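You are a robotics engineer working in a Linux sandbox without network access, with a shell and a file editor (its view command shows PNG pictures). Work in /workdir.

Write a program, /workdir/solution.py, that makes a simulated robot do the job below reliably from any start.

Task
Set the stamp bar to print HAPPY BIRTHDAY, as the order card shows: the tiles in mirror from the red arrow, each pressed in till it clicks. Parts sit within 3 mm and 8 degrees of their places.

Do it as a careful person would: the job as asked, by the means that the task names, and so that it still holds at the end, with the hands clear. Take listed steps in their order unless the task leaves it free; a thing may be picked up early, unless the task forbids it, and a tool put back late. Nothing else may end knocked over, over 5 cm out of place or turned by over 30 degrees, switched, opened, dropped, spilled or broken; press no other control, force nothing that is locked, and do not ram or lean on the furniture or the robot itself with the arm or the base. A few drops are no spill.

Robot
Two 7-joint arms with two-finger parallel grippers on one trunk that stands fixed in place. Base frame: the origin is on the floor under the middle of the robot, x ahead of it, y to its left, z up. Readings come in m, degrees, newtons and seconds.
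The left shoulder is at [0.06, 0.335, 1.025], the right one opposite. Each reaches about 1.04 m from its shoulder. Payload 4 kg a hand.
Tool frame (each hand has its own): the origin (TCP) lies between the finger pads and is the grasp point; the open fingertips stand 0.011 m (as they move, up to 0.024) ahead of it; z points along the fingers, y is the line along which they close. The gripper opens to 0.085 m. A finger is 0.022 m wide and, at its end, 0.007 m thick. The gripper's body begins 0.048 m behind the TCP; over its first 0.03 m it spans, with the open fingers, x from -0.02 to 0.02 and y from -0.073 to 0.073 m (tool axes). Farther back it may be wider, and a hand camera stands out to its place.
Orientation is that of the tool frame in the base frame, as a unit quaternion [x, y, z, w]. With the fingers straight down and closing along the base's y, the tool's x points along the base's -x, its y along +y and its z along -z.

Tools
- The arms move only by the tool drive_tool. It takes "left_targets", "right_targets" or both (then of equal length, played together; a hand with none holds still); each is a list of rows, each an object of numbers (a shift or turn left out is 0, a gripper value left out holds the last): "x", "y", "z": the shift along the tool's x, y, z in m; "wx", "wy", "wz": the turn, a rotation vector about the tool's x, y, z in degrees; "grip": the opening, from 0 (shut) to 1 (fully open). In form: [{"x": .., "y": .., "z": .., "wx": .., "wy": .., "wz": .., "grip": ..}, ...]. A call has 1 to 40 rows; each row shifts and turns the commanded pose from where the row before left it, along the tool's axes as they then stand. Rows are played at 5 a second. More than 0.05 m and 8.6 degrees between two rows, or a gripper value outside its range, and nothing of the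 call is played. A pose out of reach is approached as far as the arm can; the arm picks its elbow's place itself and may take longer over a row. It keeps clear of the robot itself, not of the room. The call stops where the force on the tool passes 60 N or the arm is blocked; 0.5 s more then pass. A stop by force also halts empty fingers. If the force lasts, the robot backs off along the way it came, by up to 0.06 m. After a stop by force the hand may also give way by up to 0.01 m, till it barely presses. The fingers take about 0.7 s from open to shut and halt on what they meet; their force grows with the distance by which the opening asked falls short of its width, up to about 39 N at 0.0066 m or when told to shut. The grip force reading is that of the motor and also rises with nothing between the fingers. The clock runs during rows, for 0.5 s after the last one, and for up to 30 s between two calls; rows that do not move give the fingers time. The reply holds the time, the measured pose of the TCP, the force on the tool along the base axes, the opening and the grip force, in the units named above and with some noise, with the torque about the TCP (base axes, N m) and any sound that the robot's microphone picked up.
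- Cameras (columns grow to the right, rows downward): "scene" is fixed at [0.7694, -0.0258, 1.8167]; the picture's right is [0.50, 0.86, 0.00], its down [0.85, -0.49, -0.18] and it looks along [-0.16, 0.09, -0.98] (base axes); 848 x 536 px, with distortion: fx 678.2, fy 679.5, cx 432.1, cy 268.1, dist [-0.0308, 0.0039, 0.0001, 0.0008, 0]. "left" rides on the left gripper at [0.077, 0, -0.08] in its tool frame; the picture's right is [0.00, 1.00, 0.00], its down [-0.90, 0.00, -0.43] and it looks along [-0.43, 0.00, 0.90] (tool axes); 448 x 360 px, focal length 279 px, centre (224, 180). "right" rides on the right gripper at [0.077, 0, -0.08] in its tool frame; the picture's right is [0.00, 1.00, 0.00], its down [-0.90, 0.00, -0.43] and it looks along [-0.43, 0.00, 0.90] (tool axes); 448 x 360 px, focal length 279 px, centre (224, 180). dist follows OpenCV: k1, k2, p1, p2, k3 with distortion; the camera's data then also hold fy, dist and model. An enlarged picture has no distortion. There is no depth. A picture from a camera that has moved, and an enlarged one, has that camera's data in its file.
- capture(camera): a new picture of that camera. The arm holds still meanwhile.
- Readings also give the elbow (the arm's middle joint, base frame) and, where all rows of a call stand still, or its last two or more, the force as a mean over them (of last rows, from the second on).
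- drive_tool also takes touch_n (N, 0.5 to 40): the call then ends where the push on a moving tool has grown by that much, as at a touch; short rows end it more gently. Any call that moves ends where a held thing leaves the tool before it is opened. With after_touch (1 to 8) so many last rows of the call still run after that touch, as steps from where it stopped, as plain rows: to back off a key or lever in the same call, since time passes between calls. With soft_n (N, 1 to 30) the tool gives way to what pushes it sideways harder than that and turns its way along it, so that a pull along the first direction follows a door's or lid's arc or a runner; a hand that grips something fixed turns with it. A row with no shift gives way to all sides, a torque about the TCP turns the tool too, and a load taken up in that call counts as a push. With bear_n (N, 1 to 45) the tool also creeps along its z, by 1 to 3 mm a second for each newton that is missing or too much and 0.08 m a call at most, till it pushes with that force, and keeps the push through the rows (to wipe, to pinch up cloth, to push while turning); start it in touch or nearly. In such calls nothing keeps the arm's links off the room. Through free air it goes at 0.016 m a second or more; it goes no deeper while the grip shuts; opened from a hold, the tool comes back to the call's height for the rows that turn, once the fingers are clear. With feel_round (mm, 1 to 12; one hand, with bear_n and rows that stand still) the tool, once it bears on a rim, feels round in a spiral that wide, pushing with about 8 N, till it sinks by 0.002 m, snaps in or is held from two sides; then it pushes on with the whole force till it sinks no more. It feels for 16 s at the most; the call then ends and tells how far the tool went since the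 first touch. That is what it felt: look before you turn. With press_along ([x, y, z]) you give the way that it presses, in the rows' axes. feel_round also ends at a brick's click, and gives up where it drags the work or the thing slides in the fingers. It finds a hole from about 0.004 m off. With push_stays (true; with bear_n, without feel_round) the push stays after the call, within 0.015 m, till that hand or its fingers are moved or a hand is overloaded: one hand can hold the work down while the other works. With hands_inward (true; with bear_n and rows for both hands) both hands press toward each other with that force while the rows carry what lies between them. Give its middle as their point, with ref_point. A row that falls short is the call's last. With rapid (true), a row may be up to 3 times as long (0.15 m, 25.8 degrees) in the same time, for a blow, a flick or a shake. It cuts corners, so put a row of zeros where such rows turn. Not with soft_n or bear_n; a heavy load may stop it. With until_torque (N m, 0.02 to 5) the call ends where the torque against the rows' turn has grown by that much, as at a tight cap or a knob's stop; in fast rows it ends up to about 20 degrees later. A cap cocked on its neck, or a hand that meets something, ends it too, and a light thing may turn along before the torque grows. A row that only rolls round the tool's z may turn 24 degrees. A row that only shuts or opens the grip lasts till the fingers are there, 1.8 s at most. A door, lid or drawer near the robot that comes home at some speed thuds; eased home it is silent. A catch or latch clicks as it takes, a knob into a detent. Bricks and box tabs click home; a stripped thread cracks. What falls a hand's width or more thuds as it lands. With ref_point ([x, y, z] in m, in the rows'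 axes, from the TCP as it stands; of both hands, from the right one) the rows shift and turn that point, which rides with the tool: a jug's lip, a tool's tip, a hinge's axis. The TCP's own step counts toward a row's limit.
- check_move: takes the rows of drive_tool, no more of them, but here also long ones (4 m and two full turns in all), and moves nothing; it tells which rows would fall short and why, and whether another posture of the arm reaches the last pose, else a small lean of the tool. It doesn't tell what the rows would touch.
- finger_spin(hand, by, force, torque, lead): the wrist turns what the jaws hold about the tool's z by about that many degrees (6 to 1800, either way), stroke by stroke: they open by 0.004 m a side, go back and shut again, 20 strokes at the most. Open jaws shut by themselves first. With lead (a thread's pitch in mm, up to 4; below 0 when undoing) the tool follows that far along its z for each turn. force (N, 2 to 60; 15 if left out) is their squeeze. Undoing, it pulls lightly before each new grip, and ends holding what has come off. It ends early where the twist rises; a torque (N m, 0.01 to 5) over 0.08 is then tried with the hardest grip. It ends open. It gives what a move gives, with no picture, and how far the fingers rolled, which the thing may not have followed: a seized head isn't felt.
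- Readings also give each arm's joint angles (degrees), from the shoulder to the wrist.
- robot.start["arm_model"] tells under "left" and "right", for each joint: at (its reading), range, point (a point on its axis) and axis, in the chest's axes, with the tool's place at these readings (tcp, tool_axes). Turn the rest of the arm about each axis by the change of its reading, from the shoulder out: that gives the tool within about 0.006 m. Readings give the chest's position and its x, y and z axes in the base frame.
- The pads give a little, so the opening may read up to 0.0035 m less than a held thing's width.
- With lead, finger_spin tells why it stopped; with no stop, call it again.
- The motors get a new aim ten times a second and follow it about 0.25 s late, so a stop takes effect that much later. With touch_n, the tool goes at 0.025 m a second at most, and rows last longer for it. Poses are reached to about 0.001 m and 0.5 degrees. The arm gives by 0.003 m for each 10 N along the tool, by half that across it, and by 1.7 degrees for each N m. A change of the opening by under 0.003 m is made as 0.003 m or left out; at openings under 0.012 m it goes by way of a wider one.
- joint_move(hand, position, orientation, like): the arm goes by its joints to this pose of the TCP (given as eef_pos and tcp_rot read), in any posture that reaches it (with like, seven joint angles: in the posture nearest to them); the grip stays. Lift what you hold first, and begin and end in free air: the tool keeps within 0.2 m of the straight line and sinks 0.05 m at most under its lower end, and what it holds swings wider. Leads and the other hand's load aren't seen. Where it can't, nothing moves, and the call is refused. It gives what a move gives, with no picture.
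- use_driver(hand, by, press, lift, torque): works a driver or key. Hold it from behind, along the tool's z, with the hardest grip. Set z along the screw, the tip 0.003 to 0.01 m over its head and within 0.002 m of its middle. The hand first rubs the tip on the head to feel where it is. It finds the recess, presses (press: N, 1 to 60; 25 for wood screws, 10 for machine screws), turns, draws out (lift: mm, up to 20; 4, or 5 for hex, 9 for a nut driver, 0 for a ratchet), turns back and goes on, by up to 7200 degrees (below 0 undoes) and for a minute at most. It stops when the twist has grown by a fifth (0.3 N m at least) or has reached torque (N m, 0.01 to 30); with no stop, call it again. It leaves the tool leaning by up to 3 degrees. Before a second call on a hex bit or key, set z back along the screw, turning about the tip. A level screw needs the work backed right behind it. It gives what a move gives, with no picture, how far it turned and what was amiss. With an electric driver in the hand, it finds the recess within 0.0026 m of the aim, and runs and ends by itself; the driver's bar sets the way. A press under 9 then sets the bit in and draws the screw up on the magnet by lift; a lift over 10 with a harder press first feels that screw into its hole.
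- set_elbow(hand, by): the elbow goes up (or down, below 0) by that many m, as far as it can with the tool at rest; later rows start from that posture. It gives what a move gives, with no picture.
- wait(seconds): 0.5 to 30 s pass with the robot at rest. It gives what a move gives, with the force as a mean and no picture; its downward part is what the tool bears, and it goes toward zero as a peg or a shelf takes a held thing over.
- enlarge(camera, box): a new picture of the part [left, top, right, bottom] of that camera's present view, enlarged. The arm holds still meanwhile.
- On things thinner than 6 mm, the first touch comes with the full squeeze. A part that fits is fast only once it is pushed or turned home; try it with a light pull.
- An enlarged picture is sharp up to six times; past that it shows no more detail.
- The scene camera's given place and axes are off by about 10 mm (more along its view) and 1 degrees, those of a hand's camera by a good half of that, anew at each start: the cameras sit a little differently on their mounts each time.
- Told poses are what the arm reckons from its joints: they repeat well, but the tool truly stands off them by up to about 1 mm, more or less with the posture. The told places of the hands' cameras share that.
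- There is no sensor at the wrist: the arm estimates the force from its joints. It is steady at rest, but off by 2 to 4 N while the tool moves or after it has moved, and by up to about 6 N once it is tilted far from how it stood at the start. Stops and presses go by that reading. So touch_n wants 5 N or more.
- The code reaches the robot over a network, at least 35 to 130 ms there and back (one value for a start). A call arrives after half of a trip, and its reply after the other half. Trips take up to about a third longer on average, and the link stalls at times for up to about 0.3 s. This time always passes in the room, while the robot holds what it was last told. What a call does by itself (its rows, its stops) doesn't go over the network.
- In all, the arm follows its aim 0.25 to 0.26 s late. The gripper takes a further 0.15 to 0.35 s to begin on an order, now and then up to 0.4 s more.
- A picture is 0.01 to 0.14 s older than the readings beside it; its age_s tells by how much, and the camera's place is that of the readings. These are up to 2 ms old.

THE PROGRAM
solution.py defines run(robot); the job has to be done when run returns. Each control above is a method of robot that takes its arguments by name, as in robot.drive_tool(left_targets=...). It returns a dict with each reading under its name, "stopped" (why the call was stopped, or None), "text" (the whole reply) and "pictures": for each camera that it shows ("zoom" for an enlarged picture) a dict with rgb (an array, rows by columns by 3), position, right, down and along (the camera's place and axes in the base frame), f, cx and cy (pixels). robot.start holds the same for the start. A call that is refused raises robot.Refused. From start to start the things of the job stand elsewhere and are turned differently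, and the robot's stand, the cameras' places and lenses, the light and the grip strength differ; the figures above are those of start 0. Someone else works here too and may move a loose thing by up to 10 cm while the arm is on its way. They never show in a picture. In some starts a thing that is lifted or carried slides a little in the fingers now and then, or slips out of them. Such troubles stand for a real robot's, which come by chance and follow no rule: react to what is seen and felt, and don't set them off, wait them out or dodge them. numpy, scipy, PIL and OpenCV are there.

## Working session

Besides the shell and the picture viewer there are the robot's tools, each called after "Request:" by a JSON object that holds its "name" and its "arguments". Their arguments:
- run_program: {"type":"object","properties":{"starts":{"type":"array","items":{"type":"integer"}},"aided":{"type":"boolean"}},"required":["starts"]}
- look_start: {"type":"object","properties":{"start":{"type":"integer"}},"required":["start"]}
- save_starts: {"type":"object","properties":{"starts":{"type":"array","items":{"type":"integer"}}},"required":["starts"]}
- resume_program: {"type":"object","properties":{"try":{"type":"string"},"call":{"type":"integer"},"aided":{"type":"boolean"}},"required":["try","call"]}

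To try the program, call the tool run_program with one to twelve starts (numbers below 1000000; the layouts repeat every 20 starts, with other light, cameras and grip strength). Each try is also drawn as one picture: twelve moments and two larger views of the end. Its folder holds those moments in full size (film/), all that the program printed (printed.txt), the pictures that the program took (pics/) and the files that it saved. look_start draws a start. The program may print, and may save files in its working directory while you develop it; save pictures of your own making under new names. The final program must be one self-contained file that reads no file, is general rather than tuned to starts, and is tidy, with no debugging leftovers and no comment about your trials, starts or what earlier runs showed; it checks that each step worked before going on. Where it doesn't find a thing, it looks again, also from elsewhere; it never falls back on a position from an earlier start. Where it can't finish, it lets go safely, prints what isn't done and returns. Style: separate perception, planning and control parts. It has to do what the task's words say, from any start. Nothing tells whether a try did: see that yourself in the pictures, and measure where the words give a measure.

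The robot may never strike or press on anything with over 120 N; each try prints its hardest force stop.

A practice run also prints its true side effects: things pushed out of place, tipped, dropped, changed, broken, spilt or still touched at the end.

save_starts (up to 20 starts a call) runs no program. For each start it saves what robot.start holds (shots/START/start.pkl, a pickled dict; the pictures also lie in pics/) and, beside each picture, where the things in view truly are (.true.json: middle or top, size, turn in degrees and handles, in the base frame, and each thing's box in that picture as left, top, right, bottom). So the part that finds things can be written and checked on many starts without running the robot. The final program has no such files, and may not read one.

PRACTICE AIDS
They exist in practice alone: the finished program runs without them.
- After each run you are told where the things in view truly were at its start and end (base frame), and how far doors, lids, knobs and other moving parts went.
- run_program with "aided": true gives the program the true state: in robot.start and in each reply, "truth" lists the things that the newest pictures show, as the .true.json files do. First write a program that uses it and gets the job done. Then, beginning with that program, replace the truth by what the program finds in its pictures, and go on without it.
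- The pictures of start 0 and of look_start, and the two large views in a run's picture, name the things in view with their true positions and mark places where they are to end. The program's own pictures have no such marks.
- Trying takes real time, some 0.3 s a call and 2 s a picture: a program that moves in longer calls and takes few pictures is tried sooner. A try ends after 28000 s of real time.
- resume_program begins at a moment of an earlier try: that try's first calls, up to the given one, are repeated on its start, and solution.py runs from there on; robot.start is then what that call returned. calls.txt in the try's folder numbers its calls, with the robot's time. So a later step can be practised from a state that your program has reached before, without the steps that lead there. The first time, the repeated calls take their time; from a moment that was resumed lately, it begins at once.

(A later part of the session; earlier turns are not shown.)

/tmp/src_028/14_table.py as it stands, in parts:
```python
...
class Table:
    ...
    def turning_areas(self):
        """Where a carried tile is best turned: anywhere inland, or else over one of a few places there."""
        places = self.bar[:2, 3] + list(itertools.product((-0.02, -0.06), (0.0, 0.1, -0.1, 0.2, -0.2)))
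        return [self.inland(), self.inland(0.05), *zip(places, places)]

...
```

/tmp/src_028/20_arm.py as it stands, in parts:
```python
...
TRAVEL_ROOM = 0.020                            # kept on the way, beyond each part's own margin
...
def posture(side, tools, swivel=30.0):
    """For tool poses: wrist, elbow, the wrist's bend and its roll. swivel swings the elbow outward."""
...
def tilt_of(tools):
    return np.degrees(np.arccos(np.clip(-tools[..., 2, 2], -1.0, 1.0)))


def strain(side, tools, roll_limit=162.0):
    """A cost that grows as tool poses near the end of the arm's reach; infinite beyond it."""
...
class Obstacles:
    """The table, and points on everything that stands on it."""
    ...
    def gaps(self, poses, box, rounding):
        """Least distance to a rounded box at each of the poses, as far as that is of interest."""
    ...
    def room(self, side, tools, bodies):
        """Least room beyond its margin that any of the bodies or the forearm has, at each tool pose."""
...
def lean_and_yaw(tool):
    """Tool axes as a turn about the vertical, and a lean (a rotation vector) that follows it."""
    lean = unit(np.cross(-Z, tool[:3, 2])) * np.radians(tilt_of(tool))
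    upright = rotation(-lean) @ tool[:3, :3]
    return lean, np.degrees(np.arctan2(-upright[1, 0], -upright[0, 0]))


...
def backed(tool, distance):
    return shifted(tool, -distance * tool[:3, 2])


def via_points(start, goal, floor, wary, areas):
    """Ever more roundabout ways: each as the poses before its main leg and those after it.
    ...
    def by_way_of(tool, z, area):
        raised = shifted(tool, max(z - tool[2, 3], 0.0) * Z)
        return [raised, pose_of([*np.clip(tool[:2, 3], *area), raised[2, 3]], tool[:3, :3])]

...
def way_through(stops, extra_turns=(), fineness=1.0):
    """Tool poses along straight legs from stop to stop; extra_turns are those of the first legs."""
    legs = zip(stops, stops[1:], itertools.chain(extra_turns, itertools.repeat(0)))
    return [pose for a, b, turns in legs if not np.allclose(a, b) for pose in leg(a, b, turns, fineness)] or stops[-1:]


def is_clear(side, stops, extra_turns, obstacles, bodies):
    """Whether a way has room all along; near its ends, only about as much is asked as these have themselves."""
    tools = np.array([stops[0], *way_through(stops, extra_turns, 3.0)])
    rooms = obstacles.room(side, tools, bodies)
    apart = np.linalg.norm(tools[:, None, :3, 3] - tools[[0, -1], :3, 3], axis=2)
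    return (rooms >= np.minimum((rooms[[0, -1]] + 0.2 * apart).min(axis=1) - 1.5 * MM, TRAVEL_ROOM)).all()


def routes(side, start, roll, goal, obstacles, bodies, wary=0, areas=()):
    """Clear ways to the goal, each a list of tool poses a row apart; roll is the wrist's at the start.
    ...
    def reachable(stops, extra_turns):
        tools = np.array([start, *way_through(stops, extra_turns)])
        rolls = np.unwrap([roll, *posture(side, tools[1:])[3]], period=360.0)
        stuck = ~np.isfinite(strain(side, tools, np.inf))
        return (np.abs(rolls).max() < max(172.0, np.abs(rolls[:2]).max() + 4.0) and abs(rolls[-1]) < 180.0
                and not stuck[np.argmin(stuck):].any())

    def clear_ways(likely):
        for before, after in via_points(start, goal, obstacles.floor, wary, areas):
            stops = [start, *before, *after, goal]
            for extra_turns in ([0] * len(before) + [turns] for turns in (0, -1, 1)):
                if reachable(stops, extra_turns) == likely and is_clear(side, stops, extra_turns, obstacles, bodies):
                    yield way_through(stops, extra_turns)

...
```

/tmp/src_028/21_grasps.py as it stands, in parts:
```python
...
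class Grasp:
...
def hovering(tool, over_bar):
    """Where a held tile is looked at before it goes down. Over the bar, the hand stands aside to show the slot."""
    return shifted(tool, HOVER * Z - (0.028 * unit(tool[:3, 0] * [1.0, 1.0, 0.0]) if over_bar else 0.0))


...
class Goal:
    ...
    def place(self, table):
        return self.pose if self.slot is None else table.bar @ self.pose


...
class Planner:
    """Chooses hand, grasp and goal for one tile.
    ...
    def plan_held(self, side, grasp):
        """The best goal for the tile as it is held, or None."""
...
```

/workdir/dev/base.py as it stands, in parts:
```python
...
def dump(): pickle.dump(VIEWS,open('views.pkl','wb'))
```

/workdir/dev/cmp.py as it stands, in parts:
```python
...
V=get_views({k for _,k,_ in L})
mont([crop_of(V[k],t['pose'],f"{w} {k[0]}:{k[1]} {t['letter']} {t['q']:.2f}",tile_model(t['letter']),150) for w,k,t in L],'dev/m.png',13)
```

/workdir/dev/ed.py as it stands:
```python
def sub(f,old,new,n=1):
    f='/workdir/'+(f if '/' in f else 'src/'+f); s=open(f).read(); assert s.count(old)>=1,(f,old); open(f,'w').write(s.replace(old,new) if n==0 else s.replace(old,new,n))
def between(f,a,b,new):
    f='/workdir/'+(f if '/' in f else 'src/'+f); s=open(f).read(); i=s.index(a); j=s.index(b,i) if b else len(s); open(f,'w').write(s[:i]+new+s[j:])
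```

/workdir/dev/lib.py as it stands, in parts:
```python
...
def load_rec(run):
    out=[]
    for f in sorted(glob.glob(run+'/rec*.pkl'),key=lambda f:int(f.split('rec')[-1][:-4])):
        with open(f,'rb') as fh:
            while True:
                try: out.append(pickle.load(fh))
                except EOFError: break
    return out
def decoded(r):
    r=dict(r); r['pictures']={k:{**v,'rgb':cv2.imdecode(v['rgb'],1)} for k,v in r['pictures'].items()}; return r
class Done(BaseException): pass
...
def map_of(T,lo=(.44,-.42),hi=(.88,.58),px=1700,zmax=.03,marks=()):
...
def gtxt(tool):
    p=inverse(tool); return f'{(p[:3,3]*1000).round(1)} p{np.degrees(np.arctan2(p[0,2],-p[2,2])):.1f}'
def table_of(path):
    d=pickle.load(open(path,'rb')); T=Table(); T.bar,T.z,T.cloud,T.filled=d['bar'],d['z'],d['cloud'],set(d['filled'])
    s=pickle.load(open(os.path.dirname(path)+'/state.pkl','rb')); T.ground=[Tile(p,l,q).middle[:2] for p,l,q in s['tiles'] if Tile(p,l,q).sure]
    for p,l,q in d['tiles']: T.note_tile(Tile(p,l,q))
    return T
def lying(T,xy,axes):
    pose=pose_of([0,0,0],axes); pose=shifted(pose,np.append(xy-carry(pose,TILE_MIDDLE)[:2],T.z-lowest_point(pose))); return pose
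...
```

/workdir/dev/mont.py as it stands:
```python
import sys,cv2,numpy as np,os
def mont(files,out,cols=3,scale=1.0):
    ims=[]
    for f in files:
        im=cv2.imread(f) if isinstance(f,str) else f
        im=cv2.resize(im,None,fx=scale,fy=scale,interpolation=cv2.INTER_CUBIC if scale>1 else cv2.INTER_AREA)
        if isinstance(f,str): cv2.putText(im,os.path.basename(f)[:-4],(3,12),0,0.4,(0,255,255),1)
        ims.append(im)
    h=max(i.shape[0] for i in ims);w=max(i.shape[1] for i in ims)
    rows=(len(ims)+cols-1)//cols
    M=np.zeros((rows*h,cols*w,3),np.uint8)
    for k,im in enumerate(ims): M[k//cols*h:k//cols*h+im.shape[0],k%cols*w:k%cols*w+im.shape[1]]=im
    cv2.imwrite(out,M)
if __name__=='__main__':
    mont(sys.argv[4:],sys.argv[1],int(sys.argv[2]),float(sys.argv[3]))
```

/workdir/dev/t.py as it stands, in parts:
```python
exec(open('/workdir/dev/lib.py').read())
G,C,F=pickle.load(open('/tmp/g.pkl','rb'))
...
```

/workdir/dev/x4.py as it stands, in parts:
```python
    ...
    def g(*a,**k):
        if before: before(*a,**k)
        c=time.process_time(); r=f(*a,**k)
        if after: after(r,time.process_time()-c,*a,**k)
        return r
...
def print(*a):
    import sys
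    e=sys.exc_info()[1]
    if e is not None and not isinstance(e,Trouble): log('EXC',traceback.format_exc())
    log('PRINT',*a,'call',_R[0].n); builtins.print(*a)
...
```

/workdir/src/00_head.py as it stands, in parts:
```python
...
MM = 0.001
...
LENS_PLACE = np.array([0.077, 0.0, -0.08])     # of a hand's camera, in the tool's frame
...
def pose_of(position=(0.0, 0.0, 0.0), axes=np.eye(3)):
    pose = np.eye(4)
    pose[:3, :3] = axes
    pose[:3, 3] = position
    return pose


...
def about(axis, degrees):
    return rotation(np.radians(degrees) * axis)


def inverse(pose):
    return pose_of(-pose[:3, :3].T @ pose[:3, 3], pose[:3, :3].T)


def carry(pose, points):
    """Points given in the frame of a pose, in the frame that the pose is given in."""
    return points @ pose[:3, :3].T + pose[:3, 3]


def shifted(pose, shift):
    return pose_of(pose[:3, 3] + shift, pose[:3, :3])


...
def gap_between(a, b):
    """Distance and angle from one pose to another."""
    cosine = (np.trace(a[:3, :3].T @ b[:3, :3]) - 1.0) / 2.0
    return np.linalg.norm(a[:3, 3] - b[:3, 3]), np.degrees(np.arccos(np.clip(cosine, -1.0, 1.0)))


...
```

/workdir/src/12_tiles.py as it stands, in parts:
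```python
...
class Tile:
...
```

View /workdir/runs/030_start203/film.png

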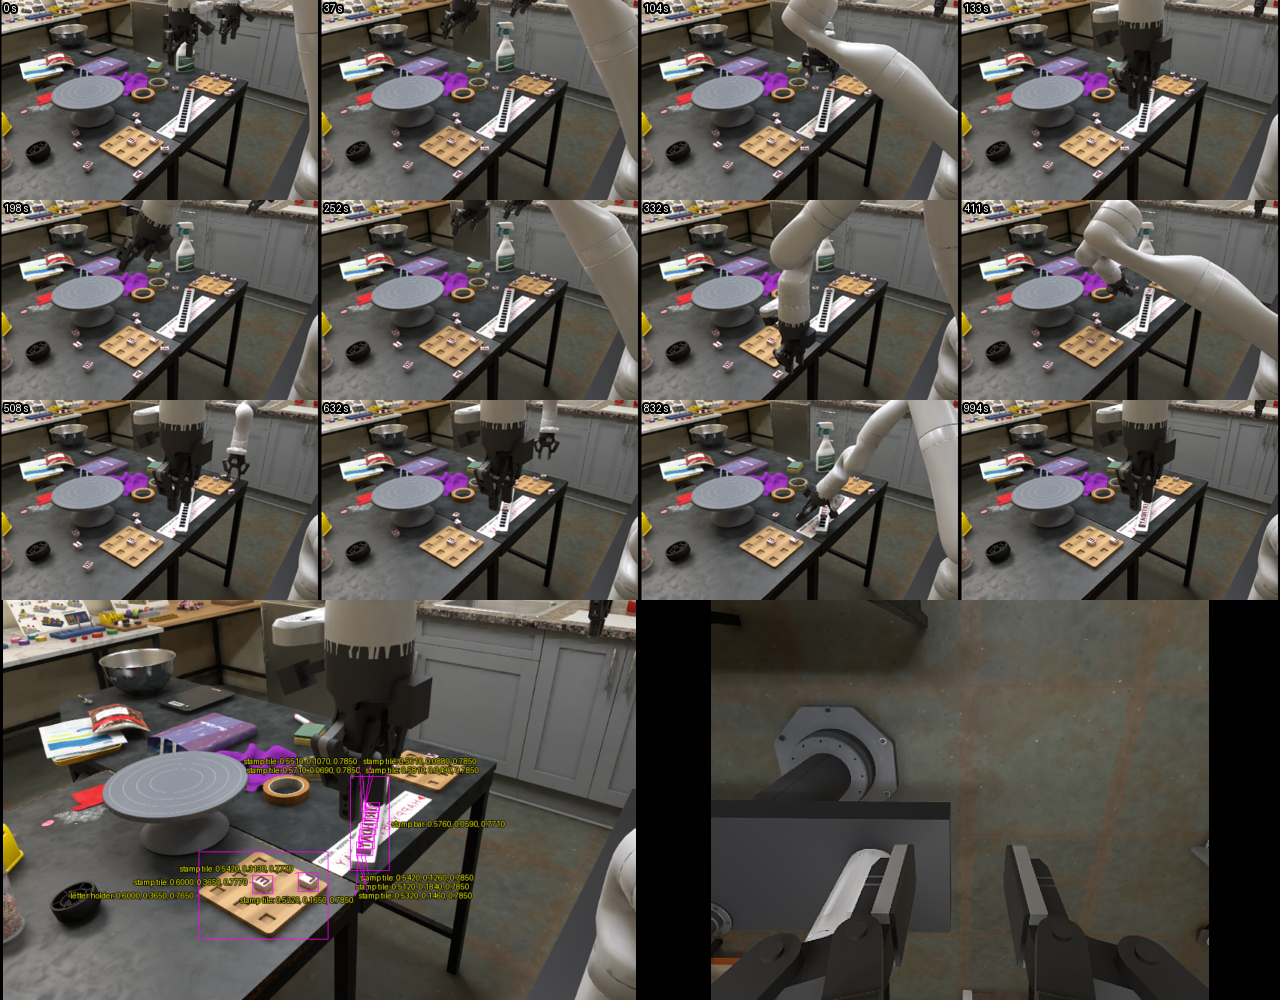

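```bash
cd /workdir; cat > dev/last.py <<'E'
exec(open('/workdir/dev/lib.py').read())
ims=[]
for run in sys.argv[1:]:
    rec=load_rec(run); z=[k for k in range(len(rec)) if rec[k][0]=='enlarge'][-6:]
    for k in z:
        im=np.ascontiguousarray(decoded(rec[k][2])['pictures']['zoom']['rgb'][...,::-1]); cv2.putText(im,f'{run[-3:]}:{k}',(4,24),0,.8,(0,255,255),2); ims.append(im)
mont(ims,'dev/m.png',6,.7)
E
python dev/last.py runs/030_start203 runs/028_start109; grep PROOF runs/030_start203/log.txt; cat src/20_arm.py; sed -n 300,320p src/21_grasps.py
```

```text
[989] PROOF 610 {0: -0.2, 1: -0.2, 2: -0.0, 3: 0.0, 4: -0.1, 5: -0.3, 6: -0.1, 7: -0.1, 8: -0.1, 9: -0.1, 10: -0.2, 11: -0.1, 12: -0.3, 13: -0.3}
# =============================================================================
# Planning: where an arm reaches and where it has room
# =============================================================================

SHOULDER = np.array([0.06, 0.335, 1.025])      # the left one
UPPER_ARM, FOREARM, WRIST_TO_TCP = 0.421, 0.314, 0.310
ROW_SHIFT, ROW_TURN = 0.046, 8.0
TRAVEL_ROOM = 0.020                            # kept on the way, beyond each part's own margin
FAR = 0.03                                     # more room than this is of no interest


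def posture(side, tools, swivel=30.0):
    """For tool poses: wrist, elbow, the wrist's bend and its roll. swivel swings the elbow outward."""
    shoulder = SHOULDER * [1.0, side, 1.0]
    wrist = tools[..., :3, 3] - WRIST_TO_TCP * tools[..., :3, 2]
    span = np.linalg.norm(wrist - shoulder, axis=-1, keepdims=True)
    line = (wrist - shoulder) / span
    up = unit(Z - line * line[..., 2:])
    swing = np.cos(np.radians(swivel)) * up + np.sin(np.radians(swivel)) * side * np.cross(up, line)
    along = np.minimum((span ** 2 + UPPER_ARM ** 2 - FOREARM ** 2) / (2.0 * span), UPPER_ARM)
    elbow = shoulder + along * line + np.sqrt(UPPER_ARM ** 2 - along ** 2) * swing
    x, y, z = np.einsum("...i,...ij->j...", unit(wrist - elbow), tools[..., :3, :3])
    return wrist, elbow, np.degrees(np.arccos(np.clip(z, -1.0, 1.0))), np.degrees(np.arctan2(-y, x))


def tilt_of(tools):
    return np.degrees(np.arccos(np.clip(-tools[..., 2, 2], -1.0, 1.0)))


def strain(side, tools, roll_limit=162.0):
    """A cost that grows as tool poses near the end of the arm's reach; infinite beyond it."""
    wrist, _, bend, roll = posture(side, tools)
    span = np.linalg.norm(wrist - SHOULDER * [1.0, side, 1.0], axis=-1)
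    spare = np.stack([(0.728 - span) / 0.035, (span - 0.30) / 0.06, (113.0 - bend) / 8.0, (bend - 18.0) / 20.0,
                      (roll_limit - np.abs(roll)) / 20.0, (wrist[..., 0] - 0.17) / 0.06,
                      (0.45 + side * wrist[..., 1]) / 0.1, (64.0 - tilt_of(tools)) / 5.0])
    return np.where(spare.min(axis=0) > 0.0, 3.0 * (np.clip(1.0 - spare, 0.0, 1.0) ** 2).sum(axis=0), np.inf)


def bodies_of_hand(opening, held=None):
    """The hand's parts as (pose in the tool's frame, box, rounding, margin wanted); the fingers come first."""
    half = opening / 2.0 / MM
    rows = []
    for way in (1.0, -1.0):
        rows += [([-8.5, way * (half + 2.5), -16], [8.5, way * (half + 4.5), 21], 2.5, 0),
                 ([-7.5, way * half, -20], [7.5, way * (half + 13), 16], 0, 0)]
    rows += [([-15, -half - 33, -50], [15, half + 33, -18], 0, 4),          # knuckles
             ([-20, -68, -95], [20, 68, -48], 0, 6),                        # palm
             ([30, -22, -125], [100, 22, -72], 0, 8),                       # camera
             ([-55, -16, -127], [-30, 16, -78], 0, 8),
             ([30, -47, -171], [76, 47, -137], 0, 8),
             ([0, 0, -290], [0, 0, -115], 42, 8),                           # wrist
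             ([0, 0, -310], [0, 0, -310], 56, 8)]
    bodies = [(np.eye(4), np.sort([a, b], axis=0) * MM, rounding * MM, margin * MM) for a, b, rounding, margin in rows]
    return bodies + [(held, box, 0.0, -8 * MM) for box in (TILE_BODY, TILE_FOOT) if held is not None]


class Obstacles:
    """The table, and points on everything that stands on it."""

    def __init__(self, table, without=None, with_bar=True):
        known, rough = table.known_points(without, with_bar), table.cloud[table.cloud[:, 2] > table.z + 7 * MM]
        rough = rough[~without.touches(rough)] if without else rough
        heights = rough[:, 2] - table.z
        rough[heights < 0.016, 2] = np.minimum(rough[heights < 0.016, 2], table.z + 0.012)
        doubt = np.select([heights < 0.016, heights < 0.045], [7 * MM, 4 * MM], 0.0)    # stereo swells low things
        self.points, self.doubt = np.vstack([known, rough]), np.append(np.zeros(len(known)), doubt)
        self.floor, self.tree = table.z, cKDTree(self.points)

    def gaps(self, poses, box, rounding):
        """Least distance to a rounded box at each of the poses, as far as that is of interest."""
        gaps = (poses[:, 2, :3] @ corners(box).T).min(axis=1) + poses[:, 2, 3] - self.floor
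        middles = poses[:, :3, :3] @ box.mean(axis=0) + poses[:, :3, 3]
        radius = np.linalg.norm(box[1] - box[0]) / 2.0 + rounding + FAR + 0.01
        for k, near in enumerate(self.tree.query_ball_point(middles, radius)):
            if near:
                local = (self.points[near] - poses[k, :3, 3]) @ poses[k, :3, :3]
                gaps[k] = min(gaps[k], (box_distance(box, local) + self.doubt[near]).min())
        return gaps - rounding

    def room(self, side, tools, bodies):
        """Least room beyond its margin that any of the bodies or the forearm has, at each tool pose."""
        tools = np.reshape(tools, (-1, 4, 4))
        rooms = [self.gaps(tools @ pose, box, rounding) - margin for pose, box, rounding, margin in bodies]
        for swivel in (10.0, 60.0):
            wrist, elbow, _, _ = posture(side, tools, swivel)
            forearm = wrist + np.linspace(0.1, 1.0, 8)[:, None, None] * (elbow - wrist)
            rooms.append(self.tree.query(forearm, distance_upper_bound=0.1)[0].min(axis=0) - 0.055)
        return np.minimum(np.min(rooms, axis=0), FAR)


def lean_and_yaw(tool):
    """Tool axes as a turn about the vertical, and a lean (a rotation vector) that follows it."""
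    lean = unit(np.cross(-Z, tool[:3, 2])) * np.radians(tilt_of(tool))
    upright = rotation(-lean) @ tool[:3, :3]
    return lean, np.degrees(np.arctan2(-upright[1, 0], -upright[0, 0]))


def leg(start, goal, extra_turns=0, fineness=1.0):
    """Tool poses, a row or less apart, along the straight way to the goal."""
    (lean, yaw), (last_lean, last_yaw) = lean_and_yaw(start), lean_and_yaw(goal)
    turn = (last_yaw - yaw + 180.0) % 360.0 - 180.0 + 360.0 * extra_turns
    shift = goal[:3, 3] - start[:3, 3]
    swing = np.degrees(np.linalg.norm(last_lean - lean))
    sweep = np.sqrt(turn ** 2 + swing ** 2 + abs(turn) * swing * np.linalg.norm(last_lean + lean) / 2.0)
    count = max(1, int(np.ceil(fineness * max(np.linalg.norm(shift) / ROW_SHIFT, sweep / ROW_TURN))))
    return [pose_of(start[:3, 3] + s * shift, rotation(lean + s * (last_lean - lean)) @ fingers_down(yaw + s * turn))
            for s in np.arange(1, count + 1) / count]


def backed(tool, distance):
    return shifted(tool, -distance * tool[:3, 2])


def via_points(start, goal, floor, wary, areas):
    """Ever more roundabout ways: each as the poses before its main leg and those after it.

    The first ways have their main leg, in which the hand turns, low over one of the areas.
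    The wary lowest heights are left out for all but short moves.
    """
    def by_way_of(tool, z, area):
        raised = shifted(tool, max(z - tool[2, 3], 0.0) * Z)
        return [raised, pose_of([*np.clip(tool[:2, 3], *area), raised[2, 3]], tool[:3, :3])]

    distance, angle = gap_between(start, goal)
    heights = floor + np.array([0.0, 0.085, 0.11, 0.14, 0.18, 0.23, 0.28, 0.33])[min(wary, 6) * int(distance > 0.1):]
    preferred = itertools.product(areas if distance > 0.05 or angle > 30.0 else [], heights[:3])
    for area, z in [*preferred, *itertools.product([(-np.inf, np.inf)], heights)]:
        yield by_way_of(start, z, area), by_way_of(goal, z, area)[::-1]
    chance = np.random.default_rng(0)
    for _ in range(150):
        ends = []
        for tool in (start, goal):
            near = backed(tool, chance.uniform(0.0, 0.1))
            place = near[:3, 3] + chance.uniform([-0.16, -0.12, 0.0], [0.04, 0.12, 0.14])
            ends.append([near, pose_of(place, fingers_down(lean_and_yaw(tool)[1]))][:chance.integers(3)])
        yield ends[0], ends[1][::-1]


def way_through(stops, extra_turns=(), fineness=1.0):
    """Tool poses along straight legs from stop to stop; extra_turns are those of the first legs."""
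    legs = zip(stops, stops[1:], itertools.chain(extra_turns, itertools.repeat(0)))
    return [pose for a, b, turns in legs if not np.allclose(a, b) for pose in leg(a, b, turns, fineness)] or stops[-1:]


def is_clear(side, stops, extra_turns, obstacles, bodies):
    """Whether a way has room all along; near its ends, only about as much is asked as these have themselves."""
    tools = np.array([stops[0], *way_through(stops, extra_turns, 3.0)])
    rooms = obstacles.room(side, tools, bodies)
    apart = np.linalg.norm(tools[:, None, :3, 3] - tools[[0, -1], :3, 3], axis=2)
    return (rooms >= np.minimum((rooms[[0, -1]] + 0.2 * apart).min(axis=1) - 1.5 * MM, TRAVEL_ROOM)).all()


def routes(side, start, roll, goal, obstacles, bodies, wary=0, areas=()):
    """Clear ways to the goal, each a list of tool poses a row apart; roll is the wrist's at the start.

    First come ways that the arm is reckoned to manage. That reckoning fails near a straight wrist, so others follow.
    """
    def reachable(stops, extra_turns):
        tools = np.array([start, *way_through(stops, extra_turns)])
        rolls = np.unwrap([roll, *posture(side, tools[1:])[3]], period=360.0)
        stuck = ~np.isfinite(strain(side, tools, np.inf))
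        return (np.abs(rolls).max() < max(172.0, np.abs(rolls[:2]).max() + 4.0) and abs(rolls[-1]) < 180.0
                and not stuck[np.argmin(stuck):].any())

    def clear_ways(likely):
        for before, after in via_points(start, goal, obstacles.floor, wary, areas):
            stops = [start, *before, *after, goal]
            for extra_turns in ([0] * len(before) + [turns] for turns in (0, -1, 1)):
                if reachable(stops, extra_turns) == likely and is_clear(side, stops, extra_turns, obstacles, bodies):
                    yield way_through(stops, extra_turns)

    yield from itertools.islice(clear_ways(True), 8 + len(areas))
    yield from itertools.islice(clear_ways(False), 18)


def ways_out(side, start, place, obstacles, bodies):
    """Clear ways up to a place that end with the fingers down. They roll this way and that, to suit any posture."""
    chance = np.random.default_rng(0)
    for attempt in range(300):
        free = backed(start, chance.uniform(0.0, 0.1))
        raised = shifted(free, chance.uniform([-0.08, -0.08, 0.0], [0.04, 0.08, 0.2]))
        first, second = chance.uniform(-170.0, 170.0, 2) * min(attempt / 4.0, 1.0)
        rolled = raised @ pose_of(np.zeros(3), about(Z, first))
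        stops = [start, free, raised, rolled, pose_of(place, fingers_down(lean_and_yaw(rolled)[1] + second))]
        if is_clear(side, stops, (), obstacles, bodies):
            yield way_through(stops)


                usable = np.nonzero(np.isfinite(costs))[0]
                if len(usable) and goals:
                    some = [grasps[i] for i in usable]
                    costs = costs[usable, None] + self.placing_costs(side, some, goals)
                    best = self.cheapest(side, some, goals, costs, taking, best)
        return best

    def plan_held(self, side, grasp):
        """The best goal for the tile as it is held, or None."""
        best = None
        for least, _, listing in self.options(grasp.square):
            if not (best and best.cost < least) and (goals := listing()):
                costs = self.placing_costs(side, [grasp], goals, 2.0 * MM)
                best = self.cheapest(side, [grasp], goals, costs, lambda *_: 0.0, best)
        return best


def bar_move(table, slot):
    """The shortest move of the bar that gives a hand room at the slot: (side, grasp, shift), or None."""
    obstacles, upper_part = Obstacles(table, with_bar=False), BAR_BOX + [8 * MM * Z, 0.0 * Z]
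    grasps = [Grasp(pose_of([x, 0.0, FINGERTIP - 0.012], fingers_down(yaw)), np.ptp(BAR_BOX[:, 1]), 20.0 * abs(x))
```

View /workdir/dev/m.png

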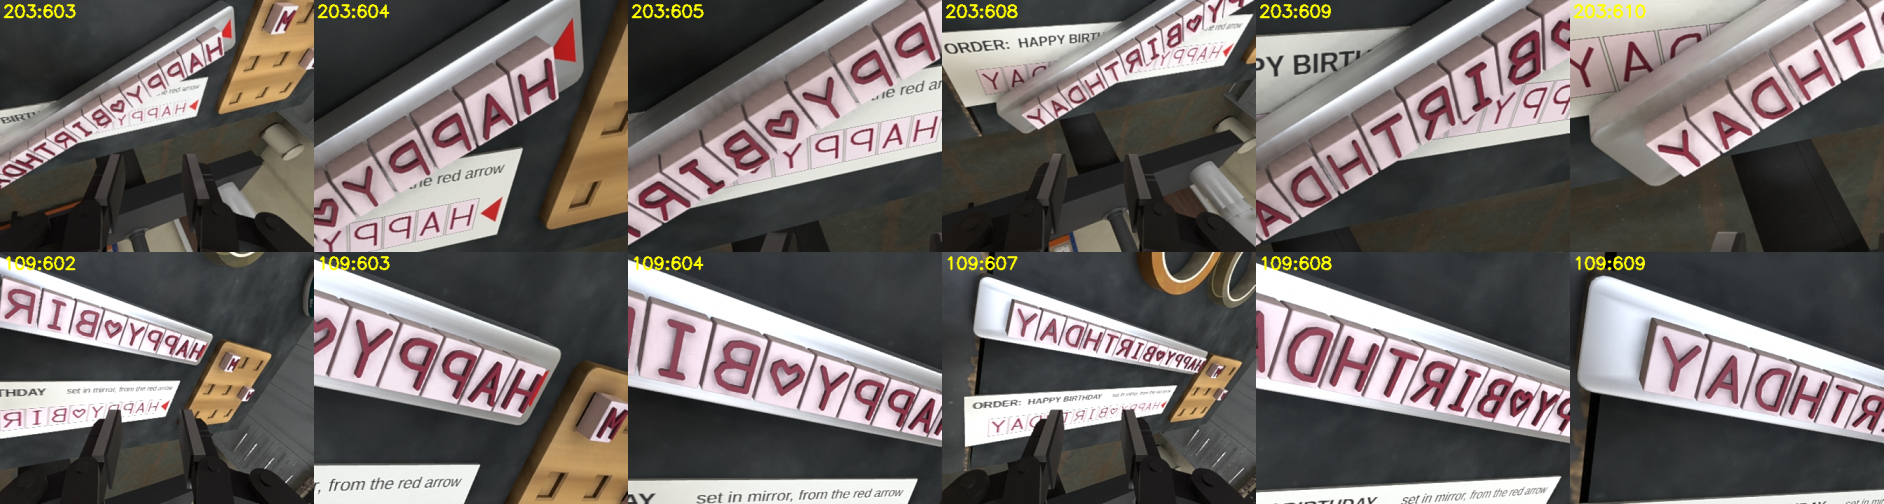

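```bash
cd /workdir; cat > dev/t.py <<'E'
exec(open('/workdir/dev/lib.py').read())
run='runs/030_start203'; rec=load_rec(run); r=rec[491][2]
T=table_of(run+'/state491.pkl')
start=pose_of(r['left_eef_pos'],Rotation.from_quat(r['left_tcp_rot']).as_matrix()); roll=r['left_joint angles'][6]
print(start[:3,3],tilt_of(start),lean_and_yaw(start),r['left_joint angles'])
tile=Tile(lying(T,np.array([.805,.445]),about(Z,75)),'D',1.1,True)
tool=rec[489][2]; tool=pose_of(tool['left_eef_pos'],Rotation.from_quat(tool['left_tcp_rot']).as_matrix())
held=Grasp(inverse(tile.pose)@tool,.032,0,False); print(gtxt(held.tool))
O=Obstacles(T); print('room at start',O.room(1,start,held.bodies),[round(float(O.gaps((start@p)[None],b,ro)[0]-m)*1000,1) for p,b,ro,m in held.bodies])
pickle.dump((start,roll,tile.pose,held.tool),open('/tmp/c203.pkl','wb'))
barred=[]
for k in range(3):
    p=Planner(T,tile,11,barred).plan_held(1.0,held); g=hovering(p.goal.place(T)@held.tool,False); barred.append((1.0,p.goal.place(T)@held.tool))
    print(g[:3,3],lean_and_yaw(g),O.room(1,g,held.bodies),posture(1,g)[3],strain(1,g))
    c=time.process_time(); n=0; ok=0; rc=0
    for before,after in via_points(start,g,O.floor,0,T.turning_areas()):
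        stops=[start,*before,*after,g]; n+=1
        if is_clear(1,stops,(),O,held.bodies): ok+=1
    print(' clear',ok,'of',n,time.process_time()-c)
    if k==0:
        for before,after in list(via_points(start,g,O.floor,0,[])):
            tools=np.array([start,*way_through([start,*before,*after,g],(),3.0)]); rooms=O.room(1,tools,held.bodies); j=rooms.argmin(); print('  ',before[0][2,3].round(3) if before else '',rooms.min().round(4),tools[j,:3,3])
            n-=1
            if before and before[0][2,3]>1.08: break
cv2.imwrite('dev/m.png',map_of(T,lo=(.4,-.1),hi=(1.0,.66),px=1300,zmax=.15,marks=[start[:3,3],carry(start,LENS_PLACE),backed(start,.31)[:3,3]]))
E
python dev/t.py
```

```text
[0.7865 0.4645 0.8241] 36.031355843671015 (array([-0.4661, -0.4221,  0.    ]), np.float64(-48.010594425186326)) [-19.3, 64.1, 12.9, 51.8, -52.8, 63.5, -83.6]
[-4.1  0.4 14.2] p-36.0
room at start [0.0179] [36.9, 39.0, 32.4, 33.7, 17.9, 19.6, 45.1, 34.1, 120.4, 105.4, 249.1, 48.3, 41.3]
[0.6652 0.1313 0.8308] (array([-0.6147, -0.1325,  0.    ]), np.float64(-78.01059442518635)) [0.03] -99.69847560400731 0.0
 clear 0 of 194 7.615407010999999
   0.824 -0.0255 [0.7258 0.2979 0.8275]
   0.847 -0.019 [0.7562 0.3812 0.8467]
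   0.872 -0.0104 [0.7511 0.3673 0.8717]
   0.902 -0.0029 [0.7562 0.3812 0.9017]
   0.942 -0.0022 [0.7865 0.4645 0.8829]
   0.992 -0.0022 [0.7865 0.4645 0.885 ]
   1.042 -0.0022 [0.7865 0.4645 0.8821]
   1.092 -0.0022 [0.7865 0.4645 0.8836]
[0.6532 0.0833 0.8308] (array([-0.6147, -0.1325,  0.    ]), np.float64(-78.01059442518635)) [0.03] -104.33398381777727 0.036445701833261394
 clear 0 of 194 7.908238736000001
[0.6772 0.0473 0.8308] (array([-0.6147, -0.1325,  0.    ]), np.float64(-78.01059442518635)) [0.03] -108.17370137097637 0.0
 clear 0 of 194 9.016488919
```

View /workdir/dev/m.png

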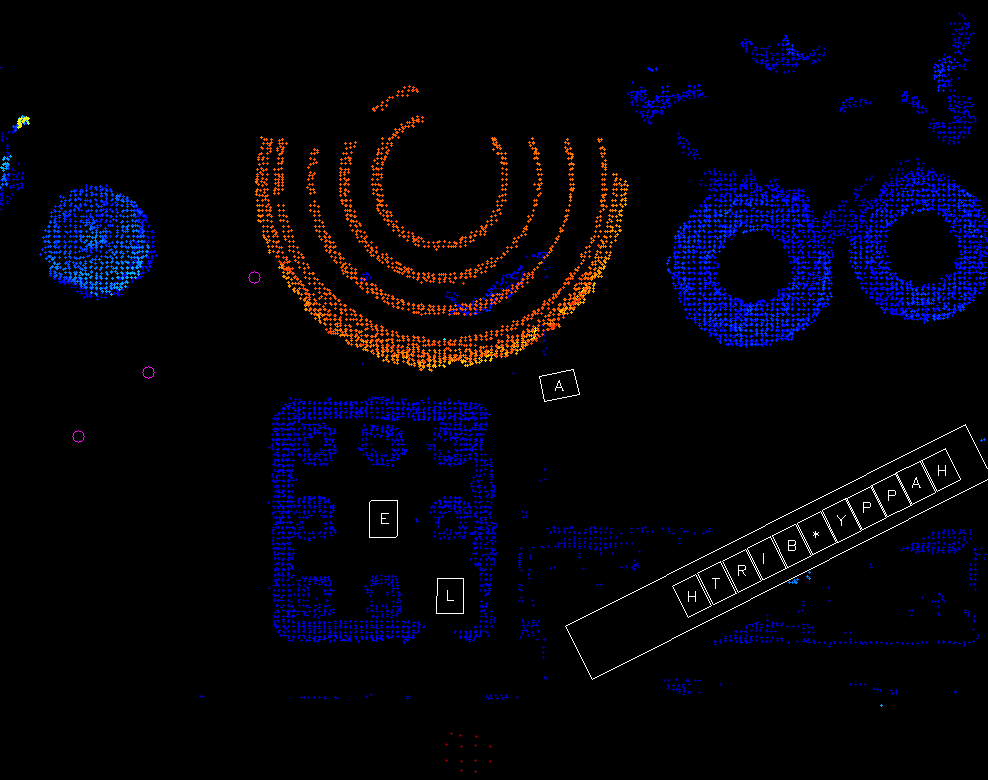

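```bash
cd /workdir; cat > dev/t.py <<'E'
exec(open('/workdir/dev/lib.py').read())
from collections import Counter
run='runs/030_start203'; T=table_of(run+'/state491.pkl'); start,roll,tp,ht=pickle.load(open('/tmp/c203.pkl','rb'))
tile=Tile(tp,'D',1.1,True); held=Grasp(ht,.032,0,False); O=Obstacles(T)
c=T.cloud; m=(c[:,0]<.46)&(c[:,2]>T.z+.05); print(m.sum(),c[m].min(0),c[m].max(0))
p=Planner(T,tile,11,[]).plan_held(1.0,held); g=hovering(p.goal.place(T)@held.tool,False)
C=Counter()
for before,after in list(via_points(start,g,O.floor,0,[]))[8:]:
    stops=[start,*before,*after,g]; tools=np.array([start,*way_through(stops,(),3.0)]); rooms=O.room(1,tools,held.bodies)
    apart=np.linalg.norm(tools[:,None,:3,3]-tools[[0,-1],:3,3],axis=2); need=np.minimum((rooms[[0,-1]]+.2*apart).min(1)-1.5*MM,TRAVEL_ROOM); j=(rooms-need).argmin()
    per=[float(O.gaps((tools[j]@q)[None],b,ro)[0]-mm) for q,b,ro,mm in held.bodies]
    C[len(before),len(after),int(np.argmin(per)) if min(per)<rooms[j]+1e-6 else 'fore',round(float(rooms[j]),2)]+=1
print(sorted(C.items(),key=str))
for b in (0,.03,.06,.1): print(b,[O.room(1,shifted(backed(start,b),z*Z),held.bodies)[0].round(3) for z in (0,.02,.04,.06,.08,.12)])
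E
python dev/t.py
```

```text
211 [ 0.1001 -0.3084  0.8123] [0.4355 0.3167 1.0417]
[((0, 0, 5, -0.03), 13), ((0, 1, 4, -0.02), 10), ((0, 1, 5, -0.02), 5), ((0, 1, 5, -0.03), 3), ((0, 2, 0, 0.01), 1), ((0, 2, 1, -0.01), 1), ((0, 2, 4, -0.0), 2), ((0, 2, 4, -0.01), 11), ((0, 2, 4, -0.02), 12), ((1, 0, 4, -0.02), 7), ((1, 0, 5, -0.03), 2), ((1, 1, 0, -0.0), 1), ((1, 1, 1, -0.01), 5), ((1, 1, 4, -0.01), 4), ((1, 1, 4, -0.02), 3), ((1, 2, 0, 0.01), 1), ((1, 2, 1, -0.0), 2), ((1, 2, 1, -0.01), 2), ((1, 2, 2, 0.0), 1), ((1, 2, 4, -0.01), 1), ((1, 2, 4, -0.02), 2), ((1, 2, 4, 0.02), 3), ((2, 0, 4, -0.0), 1), ((2, 0, 4, -0.01), 3), ((2, 0, 4, -0.02), 4), ((2, 0, 5, -0.0), 6), ((2, 0, 5, -0.01), 2), ((2, 0, 5, -0.02), 1), ((2, 0, 5, 0.01), 5), ((2, 1, 0, 0.01), 1), ((2, 1, 1, -0.01), 1), ((2, 1, 12, 0.01), 1), ((2, 1, 2, -0.0), 2), ((2, 1, 2, 0.01), 1), ((2, 1, 3, -0.0), 1), ((2, 1, 4, -0.01), 3), ((2, 1, 4, -0.02), 2), ((2, 1, 4, 0.0), 1), ((2, 1, 4, 0.02), 8), ((2, 2, 0, 0.01), 1), ((2, 2, 0, 0.02), 2), ((2, 2, 4, -0.0), 1), ((2, 2, 4, -0.01), 2), ((2, 2, 4, -0.02), 1), ((2, 2, 4, 0.02), 8)]
0 [np.float64(0.018), np.float64(0.007), np.float64(0.007), np.float64(-0.002), np.float64(0.007), np.float64(0.03)]
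0.03 [np.float64(0.025), np.float64(0.018), np.float64(0.013), np.float64(0.021), np.float64(0.03), np.float64(0.03)]
0.06 [np.float64(0.03), np.float64(0.03), np.float64(0.03), np.float64(0.03), np.float64(0.03), np.float64(0.03)]
0.1 [np.float64(0.03), np.float64(0.03), np.float64(0.03), np.float64(0.03), np.float64(0.03), np.float64(0.03)]
```

```bash
cd /workdir; cat > dev/e.py <<'E'
exec(open('/workdir/dev/ed.py').read())
sub('20_arm.py','''FAR = 0.03 ''','''TIGHT_ROOM = 0.008                             # will do where no way has more
FAR = 0.03 ''')
between('20_arm.py','    def by_way_of(tool, z, area):','    chance = np.random.default_rng(0)','''    def by_way_of(tool, z, area, back):
        free = backed(tool, back)
        raised = shifted(free, max(z - free[2, 3], 0.0) * Z)
        return [free, raised, pose_of([*np.clip(free[:2, 3], *area), raised[2, 3]], tool[:3, :3])]

    distance, angle = gap_between(start, goal)
    heights = floor + np.array([0.0, 0.085, 0.11, 0.14, 0.18, 0.23, 0.28, 0.33])[min(wary, 6) * int(distance > 0.1):]
    preferred = itertools.product([0.0], areas if distance > 0.05 or angle > 30.0 else [], heights[:3])
    for back, area, z in [*preferred, *itertools.product((0.0, 0.06), [(-np.inf, np.inf)], heights)]:
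        yield by_way_of(start, z, area, back), by_way_of(goal, z, area, back)[::-1]
''')
sub('20_arm.py','def is_clear(side, stops, extra_turns, obstacles, bodies):','def is_clear(side, stops, extra_turns, obstacles, bodies, room):')
sub('20_arm.py','- 1.5 * MM, TRAVEL_ROOM)).all()','- 1.5 * MM, room)).all()')
between('20_arm.py','    def clear_ways(likely):','def ways_out','''    def clear_ways(likely, room):
        for before, after in via_points(start, goal, obstacles.floor, wary, areas):
            stops = [start, *before, *after, goal]
            for turns in ([0] * len(before) + [extra] for extra in (0, -1, 1)):
                if reachable(stops, turns) == likely and is_clear(side, stops, turns, obstacles, bodies, room):
                    yield way_through(stops, turns)

    yield from itertools.islice(clear_ways(True, TRAVEL_ROOM), 8 + len(areas))
    yield from itertools.islice(clear_ways(False, TRAVEL_ROOM), 18)
    yield from itertools.islice(clear_ways(True, TIGHT_ROOM), 6)


''')
sub('20_arm.py','if is_clear(side, stops, (), obstacles, bodies):','if is_clear(side, stops, (), obstacles, bodies, TRAVEL_ROOM if attempt < 200 else TIGHT_ROOM):')
E
python dev/e.py; cat > dev/t.py <<'E'
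exec(open('/workdir/dev/lib.py').read())
run='runs/030_start203'; T=table_of(run+'/state491.pkl'); start,roll,tp,ht=pickle.load(open('/tmp/c203.pkl','rb'))
tile=Tile(tp,'D',1.1,True); held=Grasp(ht,.032,0,False); O=Obstacles(T)
p=Planner(T,tile,11,[]).plan_held(1.0,held); g=hovering(p.goal.place(T)@held.tool,False)
print([O.room(1,backed(start,b),held.bodies)[0].round(4) for b in np.arange(0,.05,.005)])
c=time.process_time()
for w in itertools.islice(routes(1.0,start,roll,g,O,held.bodies,0,T.turning_areas()),4):
    w=np.array(w); print(round(time.process_time()-c),len(w),w[:,2,3].max().round(3),O.room(1,w,held.bodies).min().round(4))
E
python dev/t.py
```

```text
[np.float64(0.0179), np.float64(0.0179), np.float64(0.0179), np.float64(0.0183), np.float64(0.0198), np.float64(0.0221), np.float64(0.0252), np.float64(0.0287), np.float64(0.0298), np.float64(0.0298)]
81 16 0.942 0.0252
81 18 0.992 0.0252
81 20 1.042 0.0252
81 22 1.092 0.0252
```

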